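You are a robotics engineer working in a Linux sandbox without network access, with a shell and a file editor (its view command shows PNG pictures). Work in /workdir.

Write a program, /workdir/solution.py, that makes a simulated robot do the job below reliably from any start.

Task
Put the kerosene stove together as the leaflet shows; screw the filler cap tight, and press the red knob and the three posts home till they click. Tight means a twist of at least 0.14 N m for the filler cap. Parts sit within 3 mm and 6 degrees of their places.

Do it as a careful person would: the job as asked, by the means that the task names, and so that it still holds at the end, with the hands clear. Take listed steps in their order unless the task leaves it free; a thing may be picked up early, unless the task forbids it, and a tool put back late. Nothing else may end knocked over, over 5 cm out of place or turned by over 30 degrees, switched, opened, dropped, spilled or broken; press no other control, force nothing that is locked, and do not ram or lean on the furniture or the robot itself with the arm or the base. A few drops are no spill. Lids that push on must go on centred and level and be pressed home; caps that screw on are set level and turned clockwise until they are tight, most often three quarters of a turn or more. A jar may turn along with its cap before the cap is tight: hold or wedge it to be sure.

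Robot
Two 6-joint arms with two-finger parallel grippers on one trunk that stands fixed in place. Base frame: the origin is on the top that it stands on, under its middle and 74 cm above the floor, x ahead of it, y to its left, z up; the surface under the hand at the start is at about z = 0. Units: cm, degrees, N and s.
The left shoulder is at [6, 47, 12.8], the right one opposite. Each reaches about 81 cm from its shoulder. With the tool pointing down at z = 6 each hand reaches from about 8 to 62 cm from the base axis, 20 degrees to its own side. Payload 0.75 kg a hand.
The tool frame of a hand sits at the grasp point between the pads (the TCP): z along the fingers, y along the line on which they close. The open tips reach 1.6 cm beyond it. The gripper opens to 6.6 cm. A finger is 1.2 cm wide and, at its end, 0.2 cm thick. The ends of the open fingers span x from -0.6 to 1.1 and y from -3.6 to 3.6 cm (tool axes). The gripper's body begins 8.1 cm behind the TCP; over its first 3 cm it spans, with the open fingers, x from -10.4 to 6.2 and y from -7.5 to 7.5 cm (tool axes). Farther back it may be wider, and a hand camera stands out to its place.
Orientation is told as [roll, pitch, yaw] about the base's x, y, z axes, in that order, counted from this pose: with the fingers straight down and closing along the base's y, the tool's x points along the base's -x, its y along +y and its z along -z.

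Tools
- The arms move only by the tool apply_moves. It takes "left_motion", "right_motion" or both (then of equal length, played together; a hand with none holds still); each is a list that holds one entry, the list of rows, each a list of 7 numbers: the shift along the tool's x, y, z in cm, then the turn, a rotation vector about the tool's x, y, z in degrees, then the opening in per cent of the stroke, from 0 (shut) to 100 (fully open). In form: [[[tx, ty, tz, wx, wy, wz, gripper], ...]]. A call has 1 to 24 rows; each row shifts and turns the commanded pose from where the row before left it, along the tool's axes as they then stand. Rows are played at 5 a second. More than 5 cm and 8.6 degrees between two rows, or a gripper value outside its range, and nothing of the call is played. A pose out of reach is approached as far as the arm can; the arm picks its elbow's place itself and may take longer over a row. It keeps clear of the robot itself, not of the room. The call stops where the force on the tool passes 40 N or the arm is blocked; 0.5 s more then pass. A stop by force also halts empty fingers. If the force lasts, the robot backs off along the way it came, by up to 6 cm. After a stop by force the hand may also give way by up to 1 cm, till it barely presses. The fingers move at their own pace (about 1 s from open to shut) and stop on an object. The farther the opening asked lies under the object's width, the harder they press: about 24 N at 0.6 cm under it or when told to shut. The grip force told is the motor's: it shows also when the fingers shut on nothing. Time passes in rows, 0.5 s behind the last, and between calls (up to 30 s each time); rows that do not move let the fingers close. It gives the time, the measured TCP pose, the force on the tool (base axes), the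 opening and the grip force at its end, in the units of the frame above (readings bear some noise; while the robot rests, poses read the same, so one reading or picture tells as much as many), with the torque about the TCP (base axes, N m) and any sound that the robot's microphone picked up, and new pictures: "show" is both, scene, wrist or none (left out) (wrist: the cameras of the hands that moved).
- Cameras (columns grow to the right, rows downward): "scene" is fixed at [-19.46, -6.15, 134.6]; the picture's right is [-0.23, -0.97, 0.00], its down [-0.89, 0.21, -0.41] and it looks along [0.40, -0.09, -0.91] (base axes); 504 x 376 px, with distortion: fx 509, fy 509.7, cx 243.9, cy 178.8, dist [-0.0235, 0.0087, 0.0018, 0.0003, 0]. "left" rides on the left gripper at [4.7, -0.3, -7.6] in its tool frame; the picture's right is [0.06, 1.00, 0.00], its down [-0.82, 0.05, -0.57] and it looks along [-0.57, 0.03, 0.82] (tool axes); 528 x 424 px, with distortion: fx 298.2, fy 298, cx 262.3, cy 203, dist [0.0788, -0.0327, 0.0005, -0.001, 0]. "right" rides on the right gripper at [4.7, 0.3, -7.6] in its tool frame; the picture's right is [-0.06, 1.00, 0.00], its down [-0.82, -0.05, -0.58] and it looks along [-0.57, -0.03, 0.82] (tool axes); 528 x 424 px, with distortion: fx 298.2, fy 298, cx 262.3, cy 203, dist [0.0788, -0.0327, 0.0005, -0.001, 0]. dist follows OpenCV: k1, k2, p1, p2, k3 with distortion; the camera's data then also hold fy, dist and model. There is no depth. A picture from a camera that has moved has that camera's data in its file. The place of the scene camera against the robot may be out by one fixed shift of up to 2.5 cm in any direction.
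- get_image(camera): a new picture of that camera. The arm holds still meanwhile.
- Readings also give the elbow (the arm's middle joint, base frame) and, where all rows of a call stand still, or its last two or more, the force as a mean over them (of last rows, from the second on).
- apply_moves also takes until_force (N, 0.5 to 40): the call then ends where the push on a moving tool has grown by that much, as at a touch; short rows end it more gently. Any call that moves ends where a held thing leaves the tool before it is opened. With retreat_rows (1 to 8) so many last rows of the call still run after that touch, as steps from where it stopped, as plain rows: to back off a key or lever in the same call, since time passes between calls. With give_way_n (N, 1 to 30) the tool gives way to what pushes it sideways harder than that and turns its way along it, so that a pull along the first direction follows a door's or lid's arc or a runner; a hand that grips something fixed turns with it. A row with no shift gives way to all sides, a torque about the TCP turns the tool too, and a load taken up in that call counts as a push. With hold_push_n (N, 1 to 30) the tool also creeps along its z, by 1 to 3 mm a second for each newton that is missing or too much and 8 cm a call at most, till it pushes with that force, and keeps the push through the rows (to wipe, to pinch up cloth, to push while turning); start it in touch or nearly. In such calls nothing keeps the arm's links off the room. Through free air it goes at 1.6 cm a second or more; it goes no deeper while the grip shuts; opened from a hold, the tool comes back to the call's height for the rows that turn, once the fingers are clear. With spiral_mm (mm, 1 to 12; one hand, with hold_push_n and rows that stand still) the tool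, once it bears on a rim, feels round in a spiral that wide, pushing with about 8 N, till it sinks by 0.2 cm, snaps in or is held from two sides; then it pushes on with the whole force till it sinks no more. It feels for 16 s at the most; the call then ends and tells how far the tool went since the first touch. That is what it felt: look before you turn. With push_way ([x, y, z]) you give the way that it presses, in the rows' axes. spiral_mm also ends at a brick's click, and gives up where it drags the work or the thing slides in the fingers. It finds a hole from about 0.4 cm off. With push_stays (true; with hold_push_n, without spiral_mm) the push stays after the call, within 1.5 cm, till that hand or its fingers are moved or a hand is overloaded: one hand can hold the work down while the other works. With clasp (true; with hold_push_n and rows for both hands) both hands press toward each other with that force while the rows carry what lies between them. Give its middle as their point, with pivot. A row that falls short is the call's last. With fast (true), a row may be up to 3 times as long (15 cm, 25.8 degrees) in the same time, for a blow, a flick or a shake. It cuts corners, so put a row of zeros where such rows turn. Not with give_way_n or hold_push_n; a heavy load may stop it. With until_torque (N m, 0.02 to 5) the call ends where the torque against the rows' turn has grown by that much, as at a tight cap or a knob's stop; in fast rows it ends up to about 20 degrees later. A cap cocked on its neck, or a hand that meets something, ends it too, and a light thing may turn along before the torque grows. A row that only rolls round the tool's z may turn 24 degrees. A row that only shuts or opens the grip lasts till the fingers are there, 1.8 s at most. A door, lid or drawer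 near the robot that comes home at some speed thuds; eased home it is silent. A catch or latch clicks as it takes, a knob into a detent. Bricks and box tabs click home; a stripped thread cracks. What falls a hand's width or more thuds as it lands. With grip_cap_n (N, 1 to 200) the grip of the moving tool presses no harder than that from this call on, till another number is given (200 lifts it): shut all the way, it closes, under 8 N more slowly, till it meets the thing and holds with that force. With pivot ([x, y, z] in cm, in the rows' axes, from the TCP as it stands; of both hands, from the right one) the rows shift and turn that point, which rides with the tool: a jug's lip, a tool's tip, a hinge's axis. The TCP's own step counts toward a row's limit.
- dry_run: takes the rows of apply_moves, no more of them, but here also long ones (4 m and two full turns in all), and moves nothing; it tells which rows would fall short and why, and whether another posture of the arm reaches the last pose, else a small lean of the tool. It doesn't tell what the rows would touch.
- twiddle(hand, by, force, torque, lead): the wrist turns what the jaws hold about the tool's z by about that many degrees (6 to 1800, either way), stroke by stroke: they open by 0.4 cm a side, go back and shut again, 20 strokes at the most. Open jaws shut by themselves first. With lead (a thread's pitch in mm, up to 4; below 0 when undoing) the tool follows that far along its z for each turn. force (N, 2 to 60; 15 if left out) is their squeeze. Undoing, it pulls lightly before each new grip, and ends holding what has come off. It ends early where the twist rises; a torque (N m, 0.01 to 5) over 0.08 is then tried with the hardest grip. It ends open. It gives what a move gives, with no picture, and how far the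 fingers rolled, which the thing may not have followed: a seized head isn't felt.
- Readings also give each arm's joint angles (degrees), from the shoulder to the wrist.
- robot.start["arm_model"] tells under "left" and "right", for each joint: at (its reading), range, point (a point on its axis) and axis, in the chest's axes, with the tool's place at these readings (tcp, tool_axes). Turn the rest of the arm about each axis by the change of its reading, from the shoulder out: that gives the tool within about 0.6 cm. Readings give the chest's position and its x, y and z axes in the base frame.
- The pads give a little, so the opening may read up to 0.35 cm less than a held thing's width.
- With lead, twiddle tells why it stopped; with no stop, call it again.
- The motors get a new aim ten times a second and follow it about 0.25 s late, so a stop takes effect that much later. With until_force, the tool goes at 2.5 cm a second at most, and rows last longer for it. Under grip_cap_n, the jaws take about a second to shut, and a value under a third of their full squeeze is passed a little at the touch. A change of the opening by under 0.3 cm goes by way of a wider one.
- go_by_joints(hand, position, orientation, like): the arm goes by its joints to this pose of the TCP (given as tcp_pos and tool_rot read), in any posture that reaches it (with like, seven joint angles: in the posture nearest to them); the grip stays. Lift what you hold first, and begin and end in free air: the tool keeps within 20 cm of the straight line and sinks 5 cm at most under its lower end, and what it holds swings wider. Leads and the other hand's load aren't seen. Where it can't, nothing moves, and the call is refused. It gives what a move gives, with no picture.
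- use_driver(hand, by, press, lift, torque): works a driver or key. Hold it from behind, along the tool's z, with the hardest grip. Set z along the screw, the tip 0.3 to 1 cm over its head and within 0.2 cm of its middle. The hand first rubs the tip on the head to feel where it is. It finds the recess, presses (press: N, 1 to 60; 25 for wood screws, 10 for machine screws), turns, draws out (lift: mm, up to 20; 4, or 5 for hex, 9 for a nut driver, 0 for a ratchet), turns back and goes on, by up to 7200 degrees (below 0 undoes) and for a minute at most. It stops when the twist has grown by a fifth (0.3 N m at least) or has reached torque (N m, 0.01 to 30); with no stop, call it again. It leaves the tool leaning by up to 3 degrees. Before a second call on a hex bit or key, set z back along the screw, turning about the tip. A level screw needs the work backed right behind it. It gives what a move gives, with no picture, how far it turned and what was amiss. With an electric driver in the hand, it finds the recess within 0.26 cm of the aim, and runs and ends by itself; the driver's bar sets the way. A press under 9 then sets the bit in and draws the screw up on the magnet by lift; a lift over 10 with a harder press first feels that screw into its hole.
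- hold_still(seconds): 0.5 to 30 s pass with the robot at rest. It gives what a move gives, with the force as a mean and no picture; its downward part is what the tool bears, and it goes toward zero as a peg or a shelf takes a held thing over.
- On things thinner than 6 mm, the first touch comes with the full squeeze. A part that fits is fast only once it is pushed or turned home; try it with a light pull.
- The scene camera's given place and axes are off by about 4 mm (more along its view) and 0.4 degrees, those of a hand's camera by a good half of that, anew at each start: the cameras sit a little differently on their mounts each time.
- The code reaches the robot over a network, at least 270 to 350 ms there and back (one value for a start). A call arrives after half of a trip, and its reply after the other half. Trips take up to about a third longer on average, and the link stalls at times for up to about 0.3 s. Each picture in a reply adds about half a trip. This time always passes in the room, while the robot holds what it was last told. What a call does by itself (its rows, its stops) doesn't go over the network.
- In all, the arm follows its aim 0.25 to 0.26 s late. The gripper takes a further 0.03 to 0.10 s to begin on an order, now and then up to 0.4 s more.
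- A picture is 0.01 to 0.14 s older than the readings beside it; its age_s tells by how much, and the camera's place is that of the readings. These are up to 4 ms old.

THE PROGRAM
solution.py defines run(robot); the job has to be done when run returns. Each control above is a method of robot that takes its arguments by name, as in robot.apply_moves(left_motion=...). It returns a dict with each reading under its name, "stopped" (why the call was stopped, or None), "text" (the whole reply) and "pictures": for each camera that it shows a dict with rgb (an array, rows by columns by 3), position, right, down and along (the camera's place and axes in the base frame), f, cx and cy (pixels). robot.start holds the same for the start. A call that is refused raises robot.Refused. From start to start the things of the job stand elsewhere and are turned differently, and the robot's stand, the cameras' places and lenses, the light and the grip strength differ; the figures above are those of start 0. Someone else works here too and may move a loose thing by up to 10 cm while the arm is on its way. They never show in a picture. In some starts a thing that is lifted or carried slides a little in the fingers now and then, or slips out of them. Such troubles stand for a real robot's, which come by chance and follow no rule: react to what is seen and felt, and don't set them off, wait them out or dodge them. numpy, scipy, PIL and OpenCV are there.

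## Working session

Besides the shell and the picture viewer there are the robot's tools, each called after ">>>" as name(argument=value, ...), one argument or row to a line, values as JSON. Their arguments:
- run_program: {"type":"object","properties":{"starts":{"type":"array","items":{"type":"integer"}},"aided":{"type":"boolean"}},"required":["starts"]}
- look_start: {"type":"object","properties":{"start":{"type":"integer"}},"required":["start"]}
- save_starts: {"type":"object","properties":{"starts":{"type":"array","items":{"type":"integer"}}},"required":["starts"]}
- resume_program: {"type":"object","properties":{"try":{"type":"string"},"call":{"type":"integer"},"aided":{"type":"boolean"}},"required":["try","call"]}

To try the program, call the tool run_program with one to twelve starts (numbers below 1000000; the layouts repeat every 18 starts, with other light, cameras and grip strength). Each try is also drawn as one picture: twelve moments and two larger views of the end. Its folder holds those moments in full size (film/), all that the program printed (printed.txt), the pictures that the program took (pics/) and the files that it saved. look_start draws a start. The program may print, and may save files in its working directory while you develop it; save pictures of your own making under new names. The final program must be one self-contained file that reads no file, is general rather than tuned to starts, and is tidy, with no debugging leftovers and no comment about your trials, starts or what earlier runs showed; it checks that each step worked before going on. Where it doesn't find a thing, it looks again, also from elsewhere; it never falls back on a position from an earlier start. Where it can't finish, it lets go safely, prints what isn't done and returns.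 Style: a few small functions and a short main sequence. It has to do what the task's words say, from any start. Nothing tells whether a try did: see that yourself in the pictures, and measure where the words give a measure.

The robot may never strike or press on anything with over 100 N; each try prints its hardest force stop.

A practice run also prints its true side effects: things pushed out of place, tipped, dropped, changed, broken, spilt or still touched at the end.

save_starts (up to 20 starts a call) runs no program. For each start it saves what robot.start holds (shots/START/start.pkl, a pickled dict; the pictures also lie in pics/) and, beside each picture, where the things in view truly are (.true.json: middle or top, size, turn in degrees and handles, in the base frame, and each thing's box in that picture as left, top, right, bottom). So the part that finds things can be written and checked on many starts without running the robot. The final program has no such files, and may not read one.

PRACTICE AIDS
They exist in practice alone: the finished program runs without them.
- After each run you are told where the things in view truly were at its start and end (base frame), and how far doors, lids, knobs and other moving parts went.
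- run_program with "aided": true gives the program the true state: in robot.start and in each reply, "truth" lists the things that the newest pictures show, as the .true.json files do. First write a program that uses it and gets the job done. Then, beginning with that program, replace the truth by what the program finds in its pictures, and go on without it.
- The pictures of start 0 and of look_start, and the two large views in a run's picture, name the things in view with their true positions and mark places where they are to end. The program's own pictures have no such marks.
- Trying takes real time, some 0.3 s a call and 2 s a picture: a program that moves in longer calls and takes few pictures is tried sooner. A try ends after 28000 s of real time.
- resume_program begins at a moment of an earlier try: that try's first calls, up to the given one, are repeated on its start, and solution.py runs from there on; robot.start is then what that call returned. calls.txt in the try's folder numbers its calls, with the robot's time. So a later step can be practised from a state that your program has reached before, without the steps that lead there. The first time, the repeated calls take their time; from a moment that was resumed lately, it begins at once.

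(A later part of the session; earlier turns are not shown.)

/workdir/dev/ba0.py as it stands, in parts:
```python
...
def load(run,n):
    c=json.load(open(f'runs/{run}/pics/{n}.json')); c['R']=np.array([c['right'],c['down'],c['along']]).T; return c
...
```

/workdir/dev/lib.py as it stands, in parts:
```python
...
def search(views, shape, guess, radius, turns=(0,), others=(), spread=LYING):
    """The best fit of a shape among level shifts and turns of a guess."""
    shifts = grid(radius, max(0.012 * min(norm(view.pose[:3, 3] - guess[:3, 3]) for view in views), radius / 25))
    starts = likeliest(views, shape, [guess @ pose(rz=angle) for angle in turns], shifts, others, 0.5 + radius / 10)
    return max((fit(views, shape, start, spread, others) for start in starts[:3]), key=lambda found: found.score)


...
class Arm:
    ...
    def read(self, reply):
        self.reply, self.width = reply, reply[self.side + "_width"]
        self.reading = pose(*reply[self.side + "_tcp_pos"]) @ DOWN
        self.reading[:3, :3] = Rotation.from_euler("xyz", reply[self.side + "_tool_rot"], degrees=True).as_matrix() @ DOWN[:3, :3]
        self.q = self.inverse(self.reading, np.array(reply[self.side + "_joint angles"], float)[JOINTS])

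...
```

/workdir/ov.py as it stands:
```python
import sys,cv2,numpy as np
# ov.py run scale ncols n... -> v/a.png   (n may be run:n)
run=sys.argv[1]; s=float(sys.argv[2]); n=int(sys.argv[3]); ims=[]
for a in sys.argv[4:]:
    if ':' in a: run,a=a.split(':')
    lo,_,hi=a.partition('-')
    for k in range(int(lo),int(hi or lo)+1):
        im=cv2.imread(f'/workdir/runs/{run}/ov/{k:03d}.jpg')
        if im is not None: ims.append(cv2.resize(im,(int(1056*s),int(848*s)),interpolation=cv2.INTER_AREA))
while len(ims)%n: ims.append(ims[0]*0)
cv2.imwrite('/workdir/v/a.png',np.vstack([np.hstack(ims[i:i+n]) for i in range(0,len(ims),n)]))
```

```bash
cd /workdir && python3 dev/ins.py '016*' tube | cut -c1-260
```

```text
start75 c184 L8.0 loads 0.01,-0.00,1.0 0.02,0.02,-0.1 0.02,0.02,-0.1 trim [0.05, 0.03] | 0.02 -0.04 1.22 F1.2 | -0.01 -0.04 0.25 F1.2 | 0.05 -0.04 0.02 F9.4 CHK 0.41 -0.01 -0.03 0.02
start75 c206 L8.0 loads 0.01,-0.00,0.6 0.01,0.01,0.1 0.00,0.01,0.1 trim [0.05, 0.01] | 0.03 0.04 1.38 F1.3 | -0.02 0.04 0.35 F1.9 | 0.01 0.02 0.02 F7.7 CHK 0.49 -0. 0.01 0.04
start75 c228 L24.0 loads -0.02,0.02,0.3 0.01,0.01,0.2 0.01,-0.00,-0.3 trim [-0.04, 0.04] | 0.05 0.01 1.19 F1.9 | 0.04 0.04 0.30 F1.3 | 0.05 0.04 0.02 F5.7 CHK 0.51 -0.01 -0. 0.05
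start75 c249 L8.0 loads -0.03,0.08,0.1 0.02,0.02,0.1 0.02,0.01,-0.1 trim [0.03, 0.04] | -0.03 0.03 1.24 F2.2 | -0.06 -0.00 0.29 F1.2 | -0.03 0.01 0.06 F9.1 CHK 0.39 -0.02 -0.01 -0.02
start75 c271 L24.0 loads 0.00,0.03,0.3 0.02,0.01,0.1 0.02,0.02,0.1 trim [0.05, 0.02] | 0.03 0.03 1.31 F1.7 | 0.04 -0.03 0.41 F1.9 | 0.04 -0.06 0.03 F5.2 CHK 0.53 0. -0.04 0.03
start75 c298 L24.0 loads -0.02,0.03,0.4 -0.00,0.01,0.4 0.02,0.01,-0.3 trim [0.02, 0.03] | -0.07 -0.12 1.59 F5.5 XX aught on a rim
start75 c310 L24.0 loads -0.01,-0.01,-0.0 -0.01,-0.00,0.2 0.03,0.02,-0.2 trim [-0.02, 0.02] | -0.00 -0.07 1.50 F4.4 | 0.08 -0.08 0.28 F1.8 | 0.04 -0.04 -0.06 F3.7 CHK 0.53 -0.02 0.01 0.
start77 c189 L8.0 loads -0.11,0.13,0.5 -0.01,0.00,0.3 0.00,-0.00,-0.2 trim [-0.13, 0.08] | 0.11 -0.05 1.65 F10.0 XX aught on a rim
start77 c207 L8.0 loads -0.01,-0.01,0.1 -0.00,-0.00,-0.0 0.01,-0.00,-0.3 trim [0.07, 0.02] | 0.02 -0.03 1.26 F1.2 | 0.00 -0.01 0.27 F2.1 | -0.01 -0.02 0.03 F7.9 CHK 0.45 -0.02 -0.01 -0.01
start77 c228 L8.0 loads -0.03,0.10,-0.3 0.01,0.02,0.1 0.01,0.01,-0.0 trim [-0.04, -0.04] | -0.02 0.01 1.25 F1.3 | -0.00 -0.01 0.24 F1.0 | -0.04 0.03 0.02 F9.8 CHK 0.58 -0.02 0.01 0.03
start77 c249 L24.0 loads 0.01,0.06,0.0 0.02,0.02,0.2 0.02,0.00,0.2 trim [-0.02, 0.04] | 0.08 0.10 1.56 F6.4 XX aught on a rim
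start77 c262 L24.0 loads 0.00,0.01,-0.1 -0.00,-0.00,-0.1 0.01,0.00,0.1 trim [-0.02, 0.01] | 0.14 0.04 1.56 F9.2 XX aught on a rim
start77 c274 L24.0 loads 0.01,0.00,0.0 0.00,0.00,0.1 0.01,0.01,0.1 trim [0.01, -0.03] | 0.05 0.08 1.58 F6.5 XX aught on a rim
start77 c286 L24.0 loads 0.01,0.01,0.0 0.00,0.00,0.1 0.01,0.00,-0.1 trim [-0.02, 0.01] | 0.08 0.04 1.23 F0.7 | 0.02 0.02 0.30 F1.1 | 0.02 0.02 0.07 F8.5 CHK 0.57 -0. 0.02 0.06
start77 c312 L24.0 loads 0.01,0.04,-0.1 0.01,0.02,0.4 0.03,0.01,-0.1 trim [0.03, 0.04] | 0.06 0.05 1.29 F1.6 | 0.03 0.02 0.37 F2.1 | 0.03 0.03 -0.02 F5.3 CHK 0.48 -0. -0.01 -0.01
start77 c339 L32.0 loads 0.04,-0.71,2.9 0.01,0.01,0.2 0.01,0.00,-0.1 trim [-0.06, 0.0] | 0.05 -0.03 1.28 F0.7 | 0.08 -0.02 0.32 F2.5 | 0.05 -0.01 -0.04 F3.2 CHK 0.57 -0.01 0. -0.01
start77 c370 L32.0 loads 0.03,0.02,-0.4 0.06,0.02,-0.5 0.18,0.11,1.6 0.02,0.01,0.1 trim [-0.04, -0.01] | -0.02 -0.08 1.53 F3.8 | 0.02 0.00 0.43 F1.5 | 0.03 -0.01 -0.01 F5.6 CHK 0.59 -0.02 -0.02 0.01
start82 c183 L8.0 loads -0.06,0.00,1.1 -0.00,-0.02,-0.4 -0.00,-0.02,-0.2 trim [0.05, -0.01] | -0.02 0.05 1.33 F1.4 | -0.03 0.03 0.38 F1.9 | -0.02 0.03 -0.00 F7.7 CHK 0.54 0. 0.02 0.02
start82 c211 L8.0 loads 0.00,0.03,0.4 0.01,0.01,0.0 -0.00,-0.00,-0.0 trim [0.06, 0.03] | -0.02 -0.04 1.27 F1.8 | -0.03 -0.04 0.27 F1.4 | -0.03 -0.01 0.07 F10.9 CHK 0.51 0. 0.02 0.04
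start82 c238 L24.0 loads -0.00,-0.03,0.5 -0.01,0.00,0.4 0.01,0.00,-0.4 trim [0.07, -0.02] | 0.07 0.03 1.27 F2.2 | 0.06 0.01 0.46 F1.5 | 0.06 -0.01 0.04 F4.2 CHK 0.54 0.01 -0.02 0.07
start82 c266 L16.0 loads 0.00,0.00,0.4 -0.01,-0.00,0.1 0.00,-0.01,-0.2 trim [0.02, 0.07] | -0.03 -0.06 1.29 F1.5 | -0.02 -0.00 0.38 F1.1 | -0.04 -0.03 0.05 F7.3 CHK 0.54 -0.01 -0. 0.02
start82 c288 L32.0 loads -0.03,-0.01,1.3 -0.01,-0.01,0.1 -0.00,-0.01,-0.5 trim [-0.05, 0.01] | 0.02 -0.06 1.25 F2.0 | 0.01 -0.07 0.35 F2.6 | 0.01 -0.03 0.00 F6.2 CHK 0.59 -0.01 -0.02 0.02
start82 c318 L24.0 loads -0.03,-0.02,0.6 -0.01,0.00,0.3 0.02,0.01,-0.4 trim [0.07, 0.08] | 0.07 0.01 1.27 F1.5 | 0.04 0.02 0.35 F2.6 | 0.03 -0.01 0.02 F7.1 CHK 0.55 0. 0.01 0.03
start84 c249 L8.0 loads -0.00,-0.00,0.2 -0.00,0.01,0.1 0.01,-0.01,-0.3 trim [-0.04, -0.03] | 0.08 -0.00 1.31 F0.9 | 0.10 -0.02 0.16 F1.5 | 0.03 -0.04 0.06 F6.8 CHK 0.47 0. 0.01 0.02
start84 c276 L8.0 loads 0.01,-0.01,0.3 -0.00,-0.01,0.1 0.00,-0.02,0.1 trim [-0.03, 0.01] | 0.05 0.05 1.63 F8.8 XX aught on a rim
start84 c294 L8.0 loads -0.01,0.02,-0.1 -0.00,-0.00,0.1 -0.00,-0.03,0.0 trim [-0.07, 0.05] | 0.05 -0.04 1.30 F1.2 | 0.07 -0.07 0.36 F1.0 | 0.05 -0.05 0.04 F6.6 CHK 0.42 0.01 -0.03 0.08
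start84 c321 L24.0 loads -0.04,-0.01,0.6 -0.01,0.01,-0.1 -0.01,-0.02,-0.0 trim [-0.05, -0.01] | 0.07 -0.01 1.22 F2.0 | 0.00 0.01 0.27 F1.3 | 0.08 0.06 0.05 F7.8 CHK 0.49 0.01 0.04 0.08
start84 c348 L8.0 loads 0.01,-0.01,0.5 -0.02,0.01,1.0 0.02,-0.02,-0.8 trim [-0.04, 0.07] | -0.05 -0.02 1.18 F1.5 | -0.05 -0.03 0.29 F1.7 | -0.03 -0.02 0.10 F9.2 CHK 0.47 0.01 -0.02 0.04
start84 c377 L24.0 loads -0.04,-0.00,0.8 -0.03,-0.01,0.4 0.00,-0.01,-0.8 trim [0.04, 0.05] | 0.01 -0.07 1.31 F2.3 | -0.03 -0.02 0.26 F1.3 | -0.01 -0.05 0.09 F9.7 CHK 0.52 -0. -0.03 0.05
start84 c406 L8.0 loads 0.02,-0.07,0.0 -0.01,-0.01,0.1 -0.01,-0.03,-0.3 trim [0.04, 0.05] | 0.02 -0.05 1.34 F1.2 | -0.00 -0.03 0.40 F1.4 | -0.01 0.00 0.02 F5.0 CHK 0.44 -0.02 -0.02 0.02
start86 c187 L8.0 loads -0.00,-0.02,0.8 0.01,0.01,-0.2 0.02,0.02,-0.2 trim [0.05, -0.01] | 0.01 0.02 1.29 F1.8 | 0.07 0.01 0.33 F1.4 | 0.02 0.00 0.01 F8.7 CHK 0.48 -0.01 0. -0.01
start86 c210 L8.0 loads 0.02,0.01,0.1 0.02,0.02,0.3 0.02,0.02,-0.0 trim [0.01, -0.0] | -0.07 0.08 1.22 F1.5 | -0.05 0.06 0.18 F1.1 | -0.09 0.07 0.06 F6.9 CHK 0.51 -0.02 0.02 0.02
start86 c238 L24.0 loads -0.03,-0.02,0.6 -0.01,-0.00,0.0 0.00,0.00,0.1 trim [0.06, 0.02] | 0.05 -0.04 1.34 F2.3 | 0.02 -0.07 0.47 F2.6 | 0.05 -0.05 0.16 F1.7 CHK 0.55 0.01 0.05 0.04
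start86 c266 L8.0 loads -0.01,0.02,0.3 -0.00,0.00,0.1 0.01,-0.00,-0.3 trim [0.06, 0.11] | 0.03 -0.01 1.21 F0.3 | 0.01 -0.01 0.33 F1.8 | 0.05 -0.01 0.05 F7.9 CHK 0.41 0.02 -0.01 0.04
start86 c293 L24.0 loads -0.01,-0.02,0.8 -0.00,0.01,0.2 0.02,0.02,-0.1 trim [0.01, 0.05] | 0.04 0.00 1.34 F2.0 | -0.04 0.01 0.32 F1.2 | 0.02 0.00 0.09 F9.4 CHK 0.57 0.01 -0.03 0.06
start86 c319 L24.0 loads -0.05,-0.03,0.7 -0.01,-0.01,-0.0 -0.00,0.00,-0.1 trim [0.04, -0.04] | 0.04 0.03 1.21 F2.1 | 0.04 0.05 0.36 F2.4 | 0.06 0.04 -0.02 F5.1 CHK 0.56 -0. -0.03 0.06
start89 c213 L8.0 loads 0.01,-0.01,0.7 0.01,0.01,0.0 0.01,0.01,-0.3 trim [-0.04, -0.01] | 0.19 0.02 1.62 F9.2 XX aught on a rim
start89 c225 L8.0 loads -0.00,0.02,-0.4 0.01,0.01,-0.1 0.02,0.01,-0.3 trim [-0.02, -0.04] | 0.17 0.01 1.63 F8.5 XX aught on a rim
start89 c238 L8.0 loads 0.00,0.01,-1.3 -0.01,-0.01,0.2 0.01,0.00,-0.3 trim [-0.01, -0.02] | 0.23 -0.03 1.63 F10.6 XX aught on a rim
start89 c250 L8.0 loads -0.00,0.02,-1.9 -0.02,-0.02,-0.3 -0.00,-0.01,-0.4 trim [0.02, -0.03] | 0.03 -0.03 1.28 F1.6 | 0.04 -0.02 0.31 F1.7 | 0.04 -0.01 0.08 F8.0 CHK 0.51 -0.01 -0. 0.
start89 c274 L16.0 loads -0.00,-0.02,0.4 0.02,0.01,0.1 -0.00,-0.00,-0.0 trim [0.06, 0.02] | -0.04 0.03 1.54 F4.5 | -0.04 0.02 0.41 F0.5 | -0.03 0.03 0.02 F4.4 CHK 0.49 -0.01 0.03 0.
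start89 c295 L24.0 loads 0.01,-0.04,0.7 -0.00,-0.00,0.1 0.00,0.01,-0.1 trim [0.01, -0.01] | 0.04 0.08 1.28 F1.2 | 0.08 0.10 0.21 F1.3 | 0.10 -0.00 0.01 F5.2 CHK 0.53 0.01 -0.01 0.08
start89 c321 L8.0 loads -0.01,0.04,-0.0 0.01,0.02,0.2 0.01,-0.00,-0.2 trim [-0.01, -0.03] | 0.16 -0.02 1.58 F9.2 XX aught on a rim
start89 c333 L8.0 loads -0.01,0.01,-0.7 -0.01,0.01,0.4 0.02,-0.01,-0.6 trim [-0.03, -0.03] | 0.00 0.03 1.30 F0.3 | 0.03 -0.01 0.37 F0.9 | 0.03 0.01 0.03 F4.3 CHK 0.5 0.01 -0.01 0.05
start89 c356 L24.0 loads 0.04,-0.14,0.5 -0.02,-0.02,0.2 -0.02,-0.02,-0.1 trim [-0.03, -0.01] | 0.12 -0.25 1.55 F6.4 XX aught on a rim
start89 c371 L24.0 loads 0.02,0.01,-0.9 -0.01,-0.00,0.2 -0.01,-0.02,-0.3 trim [-0.02, -0.02] | 0.01 0.09 1.52 F7.4 XX aught on a rim
start89 c383 L24.0 loads 0.01,0.01,-0.1 -0.01,-0.01,0.2 -0.01,-0.02,-0.4 trim [-0.04, 0.02] | 0.04 0.03 1.23 F1.1 | 0.04 0.04 0.29 F1.7 | 0.01 0.03 -0.04 F5.1 CHK 0.55 -0.01 0.02 0.01
start89 c405 L16.0 loads 0.02,0.01,-0.1 0.00,0.02,0.5 0.01,-0.01,-0.3 trim [-0.02, 0.05] | 0.05 -0.09 1.45 F2.7 | 0.05 -0.10 0.42 F2.7 | 0.03 -0.05 -0.04 F2.1 CHK 0.49 -0.02 0.01 0.01
start90 c192 L8.0 loads 0.01,-0.04,0.6 -0.00,-0.00,0.1 0.01,-0.00,-0.4 trim [0.05, -0.02] | -0.04 0.01 1.25 F1.2 | 0.04 0.02 0.29 F0.8 | 0.01 -0.01 -0.01 F9.0 CHK 0.48 -0.01 0.04 -0.01
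start90 c213 L8.0 loads 0.05,-0.01,0.4 0.02,0.02,0.2 -0.01,-0.01,-0.1 trim [0.03, -0.01] | -0.05 -0.02 1.30 F1.2 | 0.01 -0.06 0.29 F0.6 | -0.03 0.06 -0.03 F8.7 CHK 0.55 -0.02 0.03 0.01
start90 c235 L24.0 loads 0.01,-0.03,0.5 0.01,0.00,0.0 0.00,-0.00,0.2 trim [-0.04, 0.03] | -0.02 -0.04 1.31 F1.5 | 0.02 -0.04 0.39 F2.0 | 0.03 -0.05 0.01 F3.5 CHK 0.55 -0. -0.04 0.02
start90 c258 L24.0 loads -0.01,-0.03,0.7 -0.01,-0.00,0.2 0.01,-0.00,-0.3 trim [0.06, -0.01] | 0.01 0.00 1.31 F1.8 | 0.04 -0.04 0.41 F2.1 | 0.02 -0.06 0.01 F3.3 CHK 0.48 -0.01 -0.02 -0.01
start90 c283 L32.0 loads -0.01,-0.03,1.1 -0.00,0.00,0.3 0.01,0.00,-0.0 trim [-0.02, 0.05] | 0.04 -0.05 1.33 F1.2 | 0.05 -0.08 0.38 F2.6 | 0.04 -0.09 -0.02 F6.6 CHK 0.56 -0.01 -0.02 -0.01
start90 c313 L32.0 loads -0.02,-0.03,1.3 -0.01,-0.01,0.1 0.01,0.01,-0.1 trim [0.04, 0.04] | 0.04 -0.09 1.25 F2.0 | 0.05 -0.02 0.38 F1.6 | 0.04 -0.01 -0.02 F3.8 CHK 0.58 -0.02 0.01 -0.01
start91 c187 L8.0 loads -0.03,0.01,0.4 -0.02,-0.01,0.6 0.00,-0.00,-0.4 trim [-0.03, 0.05] | 0.05 -0.03 1.24 F1.4 | 0.02 0.00 0.32 F1.4 | 0.03 -0.01 0.01 F9.6 CHK 0.49 -0.01 -0.03 -0.
start91 c210 L16.0 loads 0.01,0.00,0.3 0.02,0.03,0.2 0.01,0.01,0.1 trim [0.04, -0.04] | -0.00 -0.00 1.28 F1.5 | -0.01 -0.04 0.33 F1.1 | -0.01 -0.06 0.07 F7.3 CHK 0.52 0. -0.02 0.05
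start91 c234 L24.0 loads -0.02,0.03,0.5 0.01,0.01,0.4 0.01,0.01,-0.2 trim [0.02, 0.04] | 0.11 0.08 1.54 F8.9 XX aught on a rim
start91 c250 L24.0 loads 0.00,0.01,-0.5 -0.00,-0.00,0.5 0.02,0.01,-0.2 trim [0.01, 0.03] | 0.05 0.03 1.22 F2.0 | 0.06 0.04 0.22 F1.7 | 0.10 0.07 -0.02 F9.3 CHK 0.57 0.01 0.04 0.05
start91 c273 L8.0 loads 0.01,0.06,-0.2 0.01,0.02,0.5 0.02,0.01,-0.5 trim [-0.02, 0.01] | 0.17 -0.05 1.54 F10.0 XX aught on a rim
start91 c289 L8.0 loads 0.01,0.03,-0.6 -0.00,0.02,0.6 0.03,0.00,-0.7 trim [-0.03, 0.04] | 0.05 -0.05 1.19 F2.2 | -0.01 -0.01 0.19 F1.6 | 0.12 -0.05 0.04 F9.5 CHK 0.41 0. -0.05 -0.01
start91 c311 L24.0 loads 0.00,0.05,0.5 -0.00,0.00,0.2 0.00,0.00,-0.1 trim [0.01, 0.02] | 0.05 0.03 1.24 F2.1 | 0.06 0.04 0.19 F2.1 | 0.02 0.03 -0.03 F3.1 CHK 0.59 0. -0.01 0.
start91 c340 L24.0 loads -0.04,0.08,0.4 0.03,0.01,-0.4 0.02,0.01,-0.3 trim [-0.05, 0.02] | 0.04 -0.02 1.45 F4.9 | 0.11 -0.06 0.34 F2.6 | 0.11 -0.02 -0.17 F4.5 CHK 0.54 -0. 0.02 0.02
```

```bash
cd /workdir && grep -E "^\[(6[0-9][0-9]|7[0-4][0-9]) " runs/016_start77/log.txt | grep -E "view|stove|load " | cut -c1-150 | head -70
```

```text
[601 1184] stove 0.59 1093 [0.04 0.01 0.04 0.02 0.07 0.02]
[601 1184] view 135 spreader 0.59 1093
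[601 1184] view 136 check 0.66
[601 1184] TRUE [('stove tank', 31.4, -18.6, 0.0, 0), ('burner plate', 31.3, -18.7, 8.6, 0), ('narrow sleeve', 31.4, -18.7, 8.9, 0), ('wide sleeve', 3
[604 1194] view 137 pre post 0.55
[611 1209] load 0.61 143 [-0.02 -0.    0.02 -0.19 -0.01 -0.  ] kept 0.61 slid 0.61
[611 1209] stove 0.44 126 [ 0.31 -0.31 -0.02 -0.02 -0.01 -3.  ]
[611 1209] view 138 post 0.44 126
[613 1214] load 0.6 143 [ 0.01  0.    0.    0.07  0.01 -0.01] kept 0.6 slid 0.6
[613 1214] stove 0.48 327 [-0.07  0.33 -0.01 -0.04  0.04  6.21]
[613 1214] view 139 post 0.48 327
[615 1218] load 0.65 143 [-0.   -0.   -0.    0.05  0.03  0.  ] kept 0.65 slid 0.65
[615 1218] stove 0.44 390 [-0.01  0.01  0.02 -0.05  0.05 -0.02]
[615 1218] view 140 post 0.44 390
[626 1234] load 0.59 143 [-0.01 -0.   -0.    0.29 -1.    0.  ] kept 0.59 slid 0.6
[626 1234] stove 0.57 109 [-0.02 -0.07 -0.    0.01  0.01  0.  ]
[626 1234] view 141 post 0.57 109
[628 1239] load 0.62 143 [ 0.01  0.    0.    0.08 -0.1  -0.  ] kept 0.62 slid 0.62
[628 1239] stove 0.45 324 [ 0.04  0.06 -0.   -0.02  0.01  0.06]
[628 1239] view 142 post 0.45 324
[630 1242] load 0.64 143 [-0.    0.    0.   -0.01 -0.01 -0.  ] kept 0.64 slid 0.64
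[630 1242] stove 0.43 354 [-0.01  0.02  0.01 -0.03  0.01  0.02]
[630 1242] view 143 post 0.43 354
[638 1255] load 0.56 143 [-0.01 -0.    0.   -0.09 -0.82  0.  ] kept 0.56 slid 0.57
[638 1255] stove 0.55 96 [-0.01 -0.1   0.    0.02  0.01  0.01]
[638 1255] view 144 post 0.55 96
[640 1260] load 0.61 143 [-0.    0.   -0.01  0.07 -0.19 -0.  ] kept 0.61 slid 0.59
[640 1260] stove 0.48 306 [ 0.03  0.08 -0.   -0.04  0.03  0.06]
[640 1260] view 145 post 0.48 306
[642 1263] load 0.62 143 [ 0.01  0.    0.   -0.02  0.05 -0.  ] kept 0.62 slid 0.62
[642 1263] stove 0.45 319 [-0.03 -0.02 -0.01 -0.03  0.02  0.01]
[642 1263] view 146 post 0.45 319
[654 1281] load 0.57 143 [-0.02 -0.    0.02  0.04 -0.25  0.  ] kept 0.57 slid 0.57
[656 1285] load 0.6 139 [ 0.02  0.   -0.01  0.06 -0.94 -0.01] kept 0.6 slid 0.6
[656 1285] stove 0.46 303 [-0.    0.02 -0.   -0.03  0.02  0.03]
[656 1285] view 147 post 0.46 303
[658 1289] load 0.61 139 [-0.   -0.   -0.    0.02 -0.05  0.  ] kept 0.61 slid 0.61
[658 1289] stove 0.45 319 [ 0.01 -0.    0.   -0.04  0.03  0.01]
[658 1289] view 148 post 0.45 319
[672 1309] load 0.59 139 [-0.01 -0.    0.01 -0.07 -0.52  0.  ] kept 0.59 slid 0.6
[674 1313] load 0.6 139 [-0.02 -0.    0.   -0.08  0.47  0.  ] kept 0.6 slid 0.58
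[674 1313] stove 0.46 264 [-0.02 -0.01 -0.01 -0.02  0.01 -0.07]
[674 1313] view 149 post 0.46 264
[676 1317] load 0.62 138 [ 0.01  0.   -0.02  0.08 -0.92 -0.01] kept 0.62 slid 0.62
[676 1317] stove 0.44 308 [ 0.    0.03  0.01 -0.04  0.01  0.  ]
[676 1317] view 150 post 0.44 308
[725 1392] view 151 survey
[725 1392] view 152 survey
[725 1392] view 153 survey
[725 1392] view 154 survey
[725 1392] view 155 survey
[725 1392] view 156 survey
[725 1392] view 157 survey
[725 1392] view 158 survey
[725 1392] view 159 survey
[725 1392] view 160 survey
[725 1392] view 161 survey
[728 1405] view 162 pre post 0.40
[736 1424] load 0.63 142 [-0.09 -0.    0.    0.06 -0.04  0.01] kept 0.63 slid 0.58
[736 1424] stove 0.51 642 [-0.08 -0.08 -0.    0.05 -0.01  0.45]
[736 1424] view 163 post 0.51 642
[738 1429] load 0.68 142 [-0.02  0.   -0.04 -0.06 -0.02 -0.02] kept 0.68 slid 0.68
[738 1429] stove 0.59 548 [ 0.09 -0.01  0.02 -0.02  0.07  0.58]
[738 1429] view 164 post 0.59 548
[740 1432] load 0.7 142 [-0.01  0.   -0.04  0.02 -0.04 -0.  ] kept 0.7 slid 0.7
[740 1432] stove 0.56 501 [ 0.04  0.02  0.   -0.    0.02  0.19]
[740 1432] view 165 post 0.56 501
[747 1444] stove 0.56 1146 [-0.07 -0.04  0.02 -0.08  0.06 -0.13]
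[747 1444] view 166 post 0.56 1146
[747 1444] view 167 check 0.70
```

```bash
cd /workdir && python3 ov.py 016_start77 0.7 2 138-141
```

```text
(no output)
```

View /workdir/v/a.png

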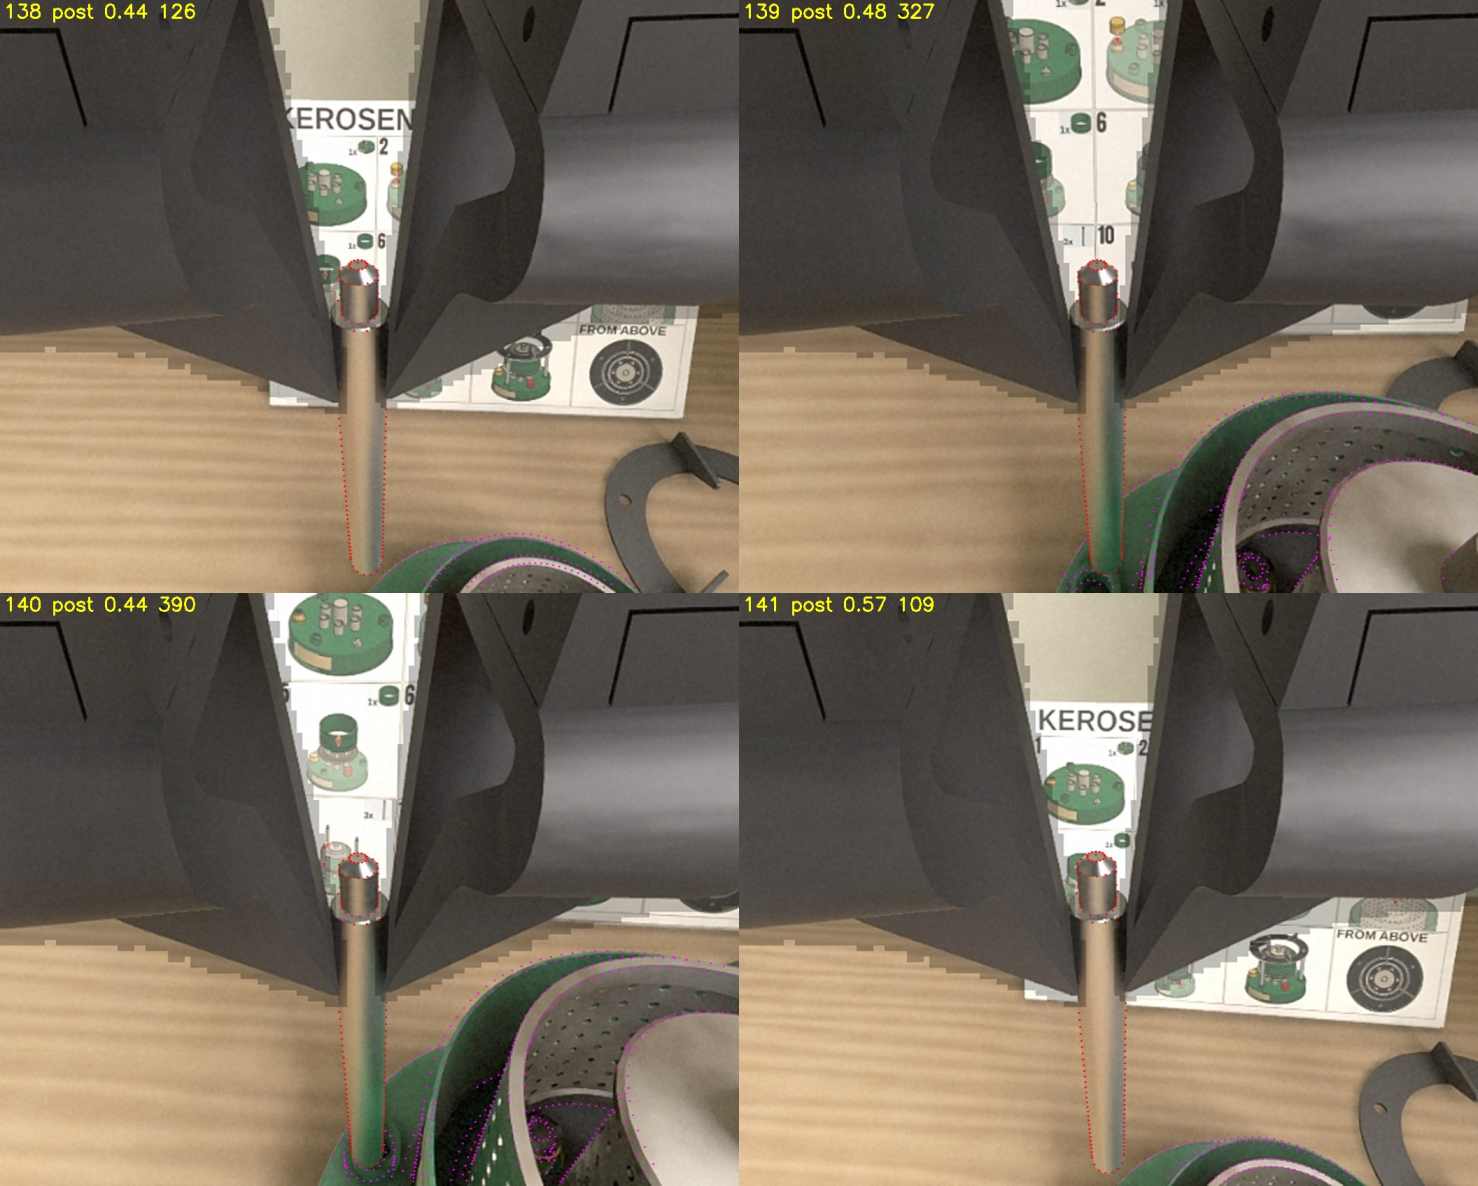

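```bash
cd /workdir && python3 - <<'E'
import re,glob
for f in sorted(glob.glob('runs/01[3-6]*/log.txt')):
    L=open(f).read().split('\n')
    for i,l in enumerate(L):
        m=re.search(r'\[(\d+) \d+\] stove (\S+) (\d+) \[(.*?)\]',l)
        if m:
            v=[float(x) for x in m[4].split()]
            if abs(v[5])>1.2 or max(abs(v[0]),abs(v[1]))>0.4 or float(m[2])<0.33: print(f.split('/')[1],m[1],m[2],m[3],v[:2],v[5],L[i+1].split('] ')[1])
E
python3 ov.py 016_start82 0.7 2 $(grep -E "^\[6[3-7][0-9] " runs/016_start82/log.txt | grep -oE "view [0-9]+ post" | awk '{print $2}' | sed -n '3p;6p;9p;12p')
```

```text
013_start45 163 0.57 666 [0.52, -1.17] 0.06 view 32 cap 0.57 666
013_start47 159 0.57 673 [0.48, -0.91] -0.64 view 32 cap 0.57 673
015_start68 171 0.56 655 [0.31, -0.81] -0.06 view 32 cap 0.56 655
015_start73 749 0.49 695 [0.24, -0.07] -3.67 view 164 ring 0.49 695
016_start77 611 0.44 126 [0.31, -0.31] -3.0 view 138 post 0.44 126
016_start77 613 0.48 327 [-0.07, 0.33] 6.21 view 139 post 0.48 327
```

View /workdir/v/a.png

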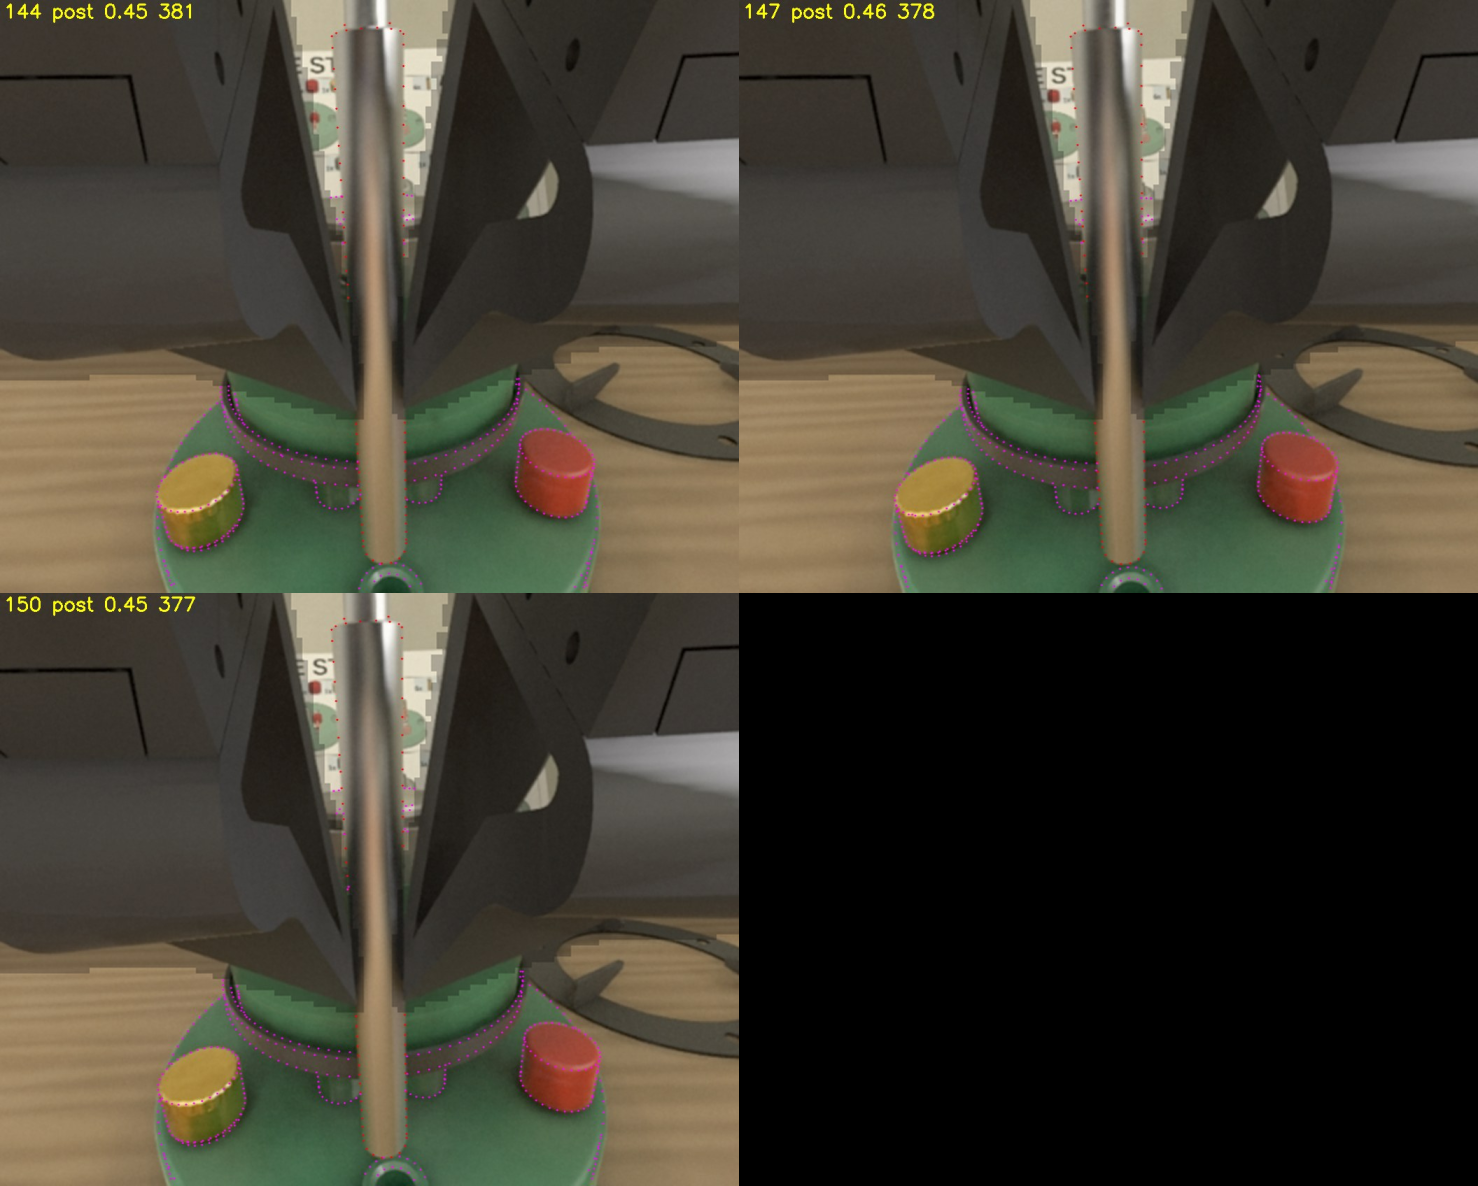

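```bash
cd /workdir && grep -lE "left the (fingers|tool)" runs/*/log.txt; for f in runs/013_start45 runs/015_start57; do grep -E -B7 -A2 "left the (fingers|tool)" $f/log.txt | cut -c1-200; done; grep -E "survey (shield|spreader)|grasp (shield|spreader)" runs/015_start57/log.txt
```

```text
runs/012_start40/log.txt
runs/013_start45/log.txt
runs/013_start47/log.txt
runs/015_start57/log.txt
runs/015_start68/log.txt
runs/016_start77/log.txt
runs/016_start91/log.txt
[153 316] twist -26 0.1 [-1.2, -1.3, 1.3] 2.62 [-0.38 -0.35 -0.41]
[154 318]    play 5 miss [ 0.25  0.12  0.75  0.27  0.08 -0.36] cm [-0.48 -0.23 -0.44] w 2.6 F [0.0, 1.5, 2.0]
[154 318] twist 12 0.16 [0.0, 1.5, 2.0] 2.6 [-0.48 -0.23 -0.45]
[155 320]    play 5 miss [ 0.61  0.16  0.69  0.26  0.02 -0.52] cm [-0.67 -0.05 -0.44] w 2.65 F [1.1, 2.2, 2.0]
[155 320] twist 50 0.24 [1.1, 2.2, 2.0] 2.65 [-0.67 -0.05 -0.44]
[156 323]    play 5 miss [ 1.45  0.39  0.32  0.48 -0.48 -0.3 ] cm [-1.05  0.61 -0.44] w 2.2 F [1.3, 9.6, 0.8]
[156 323] twist 88 0.02 [1.3, 9.6, 0.8] 2.2 [-1.05  0.62 -0.44]
[157 324]   >> apply_moves stopped in row 5 (right hand): the held thing left the tool; the commanded pose is now the measured one
[157 324] TROUBLE the arm was stopped
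[158 326]    play 4 miss [-0.06 -0.16 -0.66 -0.2   0.    0.05] cm [0.28 0.22 0.44] w 0.0 F [-0.8, -0.4, -1.1]
[426 836]    play 22 miss [-0.26 -0.73 -0.57  0.31  0.32 -0.46] cm [ 0.18 -0.02  0.53] w 6.58 F [-0.8, 0.3, 1.1]
[427 838] found 0.45 194 [-0.03  0.04  0.   -0.02  0.01 -0.  ]
[427 838] view 87 pre shield 0.45
[428 840]    play 2 miss [-0.56 -0.37  0.07  0.02 -0.04 -0.71] cm [-0.04 -0.17  0.09] w 2.04 F [-0.1, -0.1, 0.7]
[429 843]    play 4 miss [-0.33 -0.02 -0.31  0.33  0.15 -0.57] cm [ 0.14 -0.05  0.15] w 2.04 F [0.0, -1.8, 2.4]
[429 843] at grip [-0.16  0.01 -0.13 -0.23 -0.11 -0.02]
[430 845] closed 0.2 32.4 off [-0.13 -0.01 -0.06 -0.23 -0.21 -0.03]
[431 848]   >> apply_moves stopped in row 6 (right hand): the held thing left the tool; the commanded pose is now the measured one
[431 848] TROUBLE the shield has left the fingers
[432 850]    play 5 miss [-0.09 -0.22 -0.89  0.38  0.15 -0.2 ] cm [0.36 0.02 0.56] w 0.0 F [-0.5, 0.9, -1.8]
[433 852]    play 1 miss [-0.07 -0.   -0.62  0.35 -0.   -0.1 ] cm [0.29 0.03 0.35] w 6.59 F [-0.7, 1.4, -1.9]
--
[575 1133] found 0.59 175 [-0.02 -0.06  0.    0.    0.   -0.  ]
[575 1133] view 123 pre spreader 0.59
[576 1136]    play 2 miss [-0.04  0.33  0.61  0.11 -0.01 -0.15] cm [-0.27 -0.18 -0.62] w 3.4 F [-3.9, -2.6, 1.0]
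[577 1138]    play 3 miss [-0.07 -0.1   0.18  0.09 -0.34 -0.23] cm [ 0.07 -0.01  0.01] w 3.4 F [0.6, 0.2, 1.4]
[577 1138] at grip [ 0.   -0.07 -0.02  0.17 -0.23 -0.11]
[578 1140] closed 1.47 31.9 off [ 0.02 -0.04  0.04  0.16 -0.13 -0.11]
[579 1143]    play 5 miss [-0.04  0.45  0.67 -0.07 -0.31 -0.28] cm [-0.17 -0.2  -0.77] w 1.47 F [-0.6, -0.3, -3.0]
[581 1146]   >> apply_moves stopped in row 7 (right hand): the held thing left the tool; the commanded pose is now the measured one
[581 1146] TROUBLE the spreader has left the fingers
[582 1148]    play 5 miss [-0.07 -0.49 -1.21 -0.11 -0.39 -0.37] cm [0.33 0.12 1.21] w 0.0 F [-4.6, -3.8, -3.2]
[583 1150]    play 1 miss [ 0.01 -0.01 -0.65 -0.22 -0.43 -0.01] cm [0.28 0.12 0.45] w 6.59 F [-0.9, -0.5, -2.5]
[62 99] survey shield (array([ 22.14, -57.04]), 0)
[62 99] survey spreader (array([ 49.08, -14.58]), 0)
[100 181] survey shield (array([ 22.23, -57.04]), 4)
[100 181] survey spreader (array([ 49.11, -14.61]), 4)
[424 826] grasp shield cost 3.38 lean 8.0 heading -26.0 [ 22.23 -57.04   0.  ]
[467 899] survey shield (array([ 22.39, -57.18]), 0)
[467 899] survey spreader (array([ 49.1 , -14.59]), 8)
[467 899] grasp shield cost 3.35 lean 8.0 heading -30.0 [ 22.39 -57.18   0.  ]
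[572 1125] grasp spreader cost 2.61 lean 8.0 heading 83.0 [ 49.1  -14.59   0.  ]
[617 1197] survey spreader (array([ 47.24, -14.87]), 0)
[617 1197] grasp spreader cost 5.27 lean 16.0 heading -105.0 [ 47.24 -14.87   0.  ]
```

```bash
cd /workdir && for f in runs/012_start40 runs/013_start45 runs/013_start47 runs/016_start77; do echo "=== $f"; grep -E -B5 -A1 "left the (fingers|tool)" $f/log.txt | grep -v twist | cut -c1-170 | tail -22; done; echo; echo slides; python3 - <<'E'
import re,glob
for f in sorted(glob.glob('runs/01[3-6]*/log.txt')):
    name=None;out=[]
    for l in open(f):
        m=re.search(r'\] grasp (.*) cost',l)
        if m: name=m[1]
        m=re.search(r'\[(\d+) \d+\] load (\S+) \d+ \[(.*?)\]',l)
        if m:
            v=[float(x) for x in m[3].split()]
            if abs(v[2])>0.3 or max(abs(v[3]),abs(v[4]))>3: out.append(f'{name} c{m[1]} dz{v[2]} r{v[3]},{v[4]}')
        if 'left the fingers' in l: out.append('OUT '+name)
    print(f.split('/')[1],out)
E
```

```text
=== runs/012_start40
[154 278] miss [ 0.01 -0.05  0.87 -0.23 -0.24 -0.03]
[155 279]    play 1 miss [ 0.02 -0.04  0.02  0.03 -0.12 -0.09] cm [-0.    0.04  0.02] w 2.63 F [-2.0, -0.8, 3.5]
[156 280]    play 1 miss [0. 0. 0. 0. 0. 0.] cm [0. 0. 0.] w 2.63 F [-2.4, -3.8, 6.3]
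[157 282]   >> apply_moves stopped in row 6 (right hand): the torque grew by the amount asked; the commanded pose is now the measured one
[165 294]   >> apply_moves stopped in row 3 (right hand): the held thing left the tool; the commanded pose is now the measured one
=== runs/013_start45
[155 320]    play 5 miss [ 0.61  0.16  0.69  0.26  0.02 -0.52] cm [-0.67 -0.05 -0.44] w 2.65 F [1.1, 2.2, 2.0]
[156 323]    play 5 miss [ 1.45  0.39  0.32  0.48 -0.48 -0.3 ] cm [-1.05  0.61 -0.44] w 2.2 F [1.3, 9.6, 0.8]
[157 324]   >> apply_moves stopped in row 5 (right hand): the held thing left the tool; the commanded pose is now the measured one
[157 324] TROUBLE the arm was stopped
=== runs/013_start47
[151 310]    play 5 miss [ 0.53  0.47 -0.01 -0.02  0.37  0.24] cm [-0.42  0.07 -0.33] w 2.67 F [-0.4, 2.2, 0.6]
[152 312]    play 5 miss [ 1.31  0.54 -0.1   0.45 -0.25  0.08] cm [-0.86  0.67 -0.33] w 2.25 F [-0.5, 5.7, 0.0]
[153 313]   >> apply_moves stopped in row 5 (right hand): the held thing left the tool; the commanded pose is now the measured one
[153 313] TROUBLE the arm was stopped
=== runs/016_start77
[683 1327] TROUBLE the post has caught on a rim
[684 1329]    play 5 miss [-0.04  0.29 -0.28 -0.01  0.64  0.36] cm [-0.   -0.09 -0.11] w 1.07 F [-0.6, 0.0, -2.6]
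[685 1331]    play 1 miss [ 0.04 -0.06  0.43  0.1  -0.08 -0.04] cm [-0.1  -0.06 -0.19] w 6.6 F [-1.7, 0.1, -1.7]
[687 1333]    play 2 miss [-0.05 -0.02 -0.25 -0.1   0.02  0.19] cm [0.05 0.06 0.14] w 6.6 F [-1.9, -0.3, -2.6]
[690 1342]    play 31 miss [-0.18 -0.69 -0.15  0.06  0.48 -0.27] cm [-0.13  0.01  0.29] w 0.77 F [0.9, 0.6, 0.2]
[691 1343]   >> apply_moves stopped in row 1 (right hand): the held thing left the tool; the commanded pose is now the measured one
[694 1350]    play 23 miss [ 0.18  0.38 -0.51 -0.31  0.39  0.15] cm [ 0.1  -0.04  0.07] w 0.0 F [-3.0, -0.2, -0.1]

slides
013_start44 ['knob c72 dz0.34 r0.11,6.38', 'cap c98 dz0.35 r0.15,5.68', 'tube c192 dz0.35 r0.09,-0.85', 'tube c334 dz0.71 r0.4,-6.3']
013_start45 ['knob c72 dz0.33 r0.09,1.04', 'tube c260 dz0.77 r0.35,-14.15', 'tube c277 dz0.41 r-0.59,6.41', 'tube c279 dz-0.01 r0.3,-6.88', 'tube c281 dz-0.0 r0.08,6.23', 'tube c404 dz0.04 r-0.05,-14.52', 'tube c406 dz-0.07 r-0.24,-16.2', 'tube c420 dz0.27 r-0.18,-5.9']
013_start46 ['wide sleeve c365 dz0.33 r-0.91,-0.07', 'narrow sleeve c430 dz0.46 r0.05,-0.29']
013_start47 []
013_start48 ['cap c109 dz0.4 r-0.04,5.48']
013_start49 ['plate c650 dz-0.03 r-0.06,6.17']
014_start50 ['shield c414 dz-0.94 r-0.43,-1.0', 'shield c416 dz-0.99 r-0.61,-0.39', 'post c600 dz0.35 r0.13,1.59']
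014_start51 ['shield c366 dz0.41 r-0.47,-0.08']
014_start52 ['narrow sleeve c438 dz0.34 r-0.08,0.39', 'post c521 dz0.29 r-0.2,-9.23']
014_start53 ['plate c331 dz0.35 r-0.05,1.42']
014_start54 []
014_start55 []
015_start57 ['OUT shield', 'OUT spreader', 'spreader c629 dz-0.54 r-0.04,2.37', 'post c724 dz-1.25 r0.38,1.42']
015_start59 []
015_start60 []
015_start63 []
015_start64 ['post c579 dz-0.73 r0.79,-1.38', 'post c587 dz-1.2 r-1.09,0.56']
015_start68 ['ring c688 dz-0.01 r-0.12,-3.83']
015_start72 []
015_start73 ['cap c96 dz0.15 r0.11,-4.64']
016_start75 []
016_start77 ['cap c96 dz-0.09 r-0.05,-4.72', 'tube c330 dz-0.71 r-0.18,2.9']
016_start82 []
016_start84 []
016_start86 []
016_start89 ['knob c101 dz-0.06 r0.08,-4.82', 'shield c466 dz-0.39 r-0.02,-0.27']
016_start90 ['cap c99 dz-0.19 r0.07,-4.02']
016_start91 ['narrow sleeve c472 dz-0.34 r-0.01,0.25', 'OUT post']
```

```bash
cd /workdir/dev && python3 - <<'E'
import pickle,numpy as np
for name,a,b in [('015_start57',429,432),('015_start57',578,582),('016_start77',688,692),('016_start91',556,560)]:
    L=pickle.load(open(f'../runs/{name}/log.pkl','rb')); print(name)
    for e in L:
        if 'r' in e and a<=e['call']<=b and e['name']!='dry_run':
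            r=e['r']; print('  ',e['call'],e['name'],r['clock'],r['right_tcp_pos'],r['right_width'],r.get('heard'),r['stopped'],len(e['kw'].get('right_motion',[[]])[0]))
L=pickle.load(open(f'../runs/013_start45/log.pkl','rb')); w=0
for e in L:
    if 'r' in e and e['call']>380 and e['call']<470 and e['name']!='dry_run':
        r=e['r']
        if abs(r['right_width']-w)>.1: print('  ',e['call'],e['name'],r['clock'],r['right_tcp_pos'],r['right_width'],r.get('heard'),r['stopped'])
        w=r['right_width']
E
grep -E "TROUBLE" ../runs/013_start45/log.txt; grep -E "survey post|grasp post" ../runs/016_start77/log.txt
```

```text
015_start57
   429 apply_moves 842.8 [24.74, -51.24, 6.22] 2.04 None None 5
   430 apply_moves 845.1 [24.71, -51.25, 6.15] 0.2 None None 5
   431 apply_moves 847.5 [24.75, -51.17, 10.35] 0.0 None stopped in row 6 (right hand): the held thing left the tool; the commanded pose is now the measured one 6
   432 apply_moves 849.6 [25.1, -51.11, 14.92] 0.0 None None 6
015_start57
   578 apply_moves 1140.5 [48.47, -14.28, 2.91] 1.47 None None 5
   579 apply_moves 1142.6 [48.28, -14.48, 6.14] 1.47 None None 6
   581 apply_moves 1145.6 [45.44, -14.86, 19.84] 0.0 None stopped in row 7 (right hand): the held thing left the tool; the commanded pose is now the measured one 18
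   582 apply_moves 1147.6 [45.75, -14.75, 25.05] 0.0 None None 6
016_start77
   689 apply_moves 1339.3 [28.17, -48.67, 26.71] 1.07 None None 24
   690 apply_moves 1341.7 [26.35, -52.95, 16.1] 0.77 None None 8
   691 apply_moves 1342.9 [26.35, -52.97, 16.03] 0.0 None stopped in row 1 (right hand): the held thing left the tool; the commanded pose is now the measured one 1
   692 go_by_joints 1344.1 [26.18, -52.9, 16.0] 0.0 None None 0
016_start91
   556 apply_moves 1128.5 [29.74, -6.08, 12.5] 3.0 None None 4
   557 apply_moves 1130.8 [29.68, -6.12, 12.29] 1.08 None None 5
   558 apply_moves 1132.9 [29.69, -6.09, 15.94] 0.0 None None 6
   559 apply_moves 1133.9 [29.72, -6.03, 16.07] 0.0 None stopped in row 1 (right hand): the held thing left the tool; the commanded pose is now the measured one 5
   560 apply_moves 1136.0 [29.72, -6.03, 16.04] 0.0 None None 0
   381 apply_moves 703.7 [30.43, -17.52, 9.64] 1.05 None None
   434 apply_moves 781.1 [30.73, -20.81, 10.11] 1.86 None None
   436 apply_moves 784.2 [32.52, -21.26, 16.97] 6.59 None None
[157 324] TROUBLE the arm was stopped
[268 524] TROUBLE the tube has not gone home
[298 572] TROUBLE the tube does not sit in its place
[370 687] TROUBLE the fingers missed the tube
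[397 727] TROUBLE the tube has caught on a rim
[413 750] TROUBLE the tube has caught on a rim
[443 798] TROUBLE the tube does not sit in its place
[508 892] TROUBLE the tube was not found
[601 1184] grasp post cost 1.79 lean 16.0 heading 56.25 [25.14  0.01  0.5 ]
[725 1392] survey post (array([ 25.6 , -53.89]), 0)
[725 1392] grasp post cost 3.33 lean 8.0 heading 0.0 [ 25.6  -53.89   0.  ]
[747 1444] grasp post cost 0.76 lean 16.0 heading 71.8 [26.68  5.29  0.5 ]
[767 1488] grasp post cost 1.67 lean 24.0 heading 71.92 [28.77 11.09  0.5 ]
```

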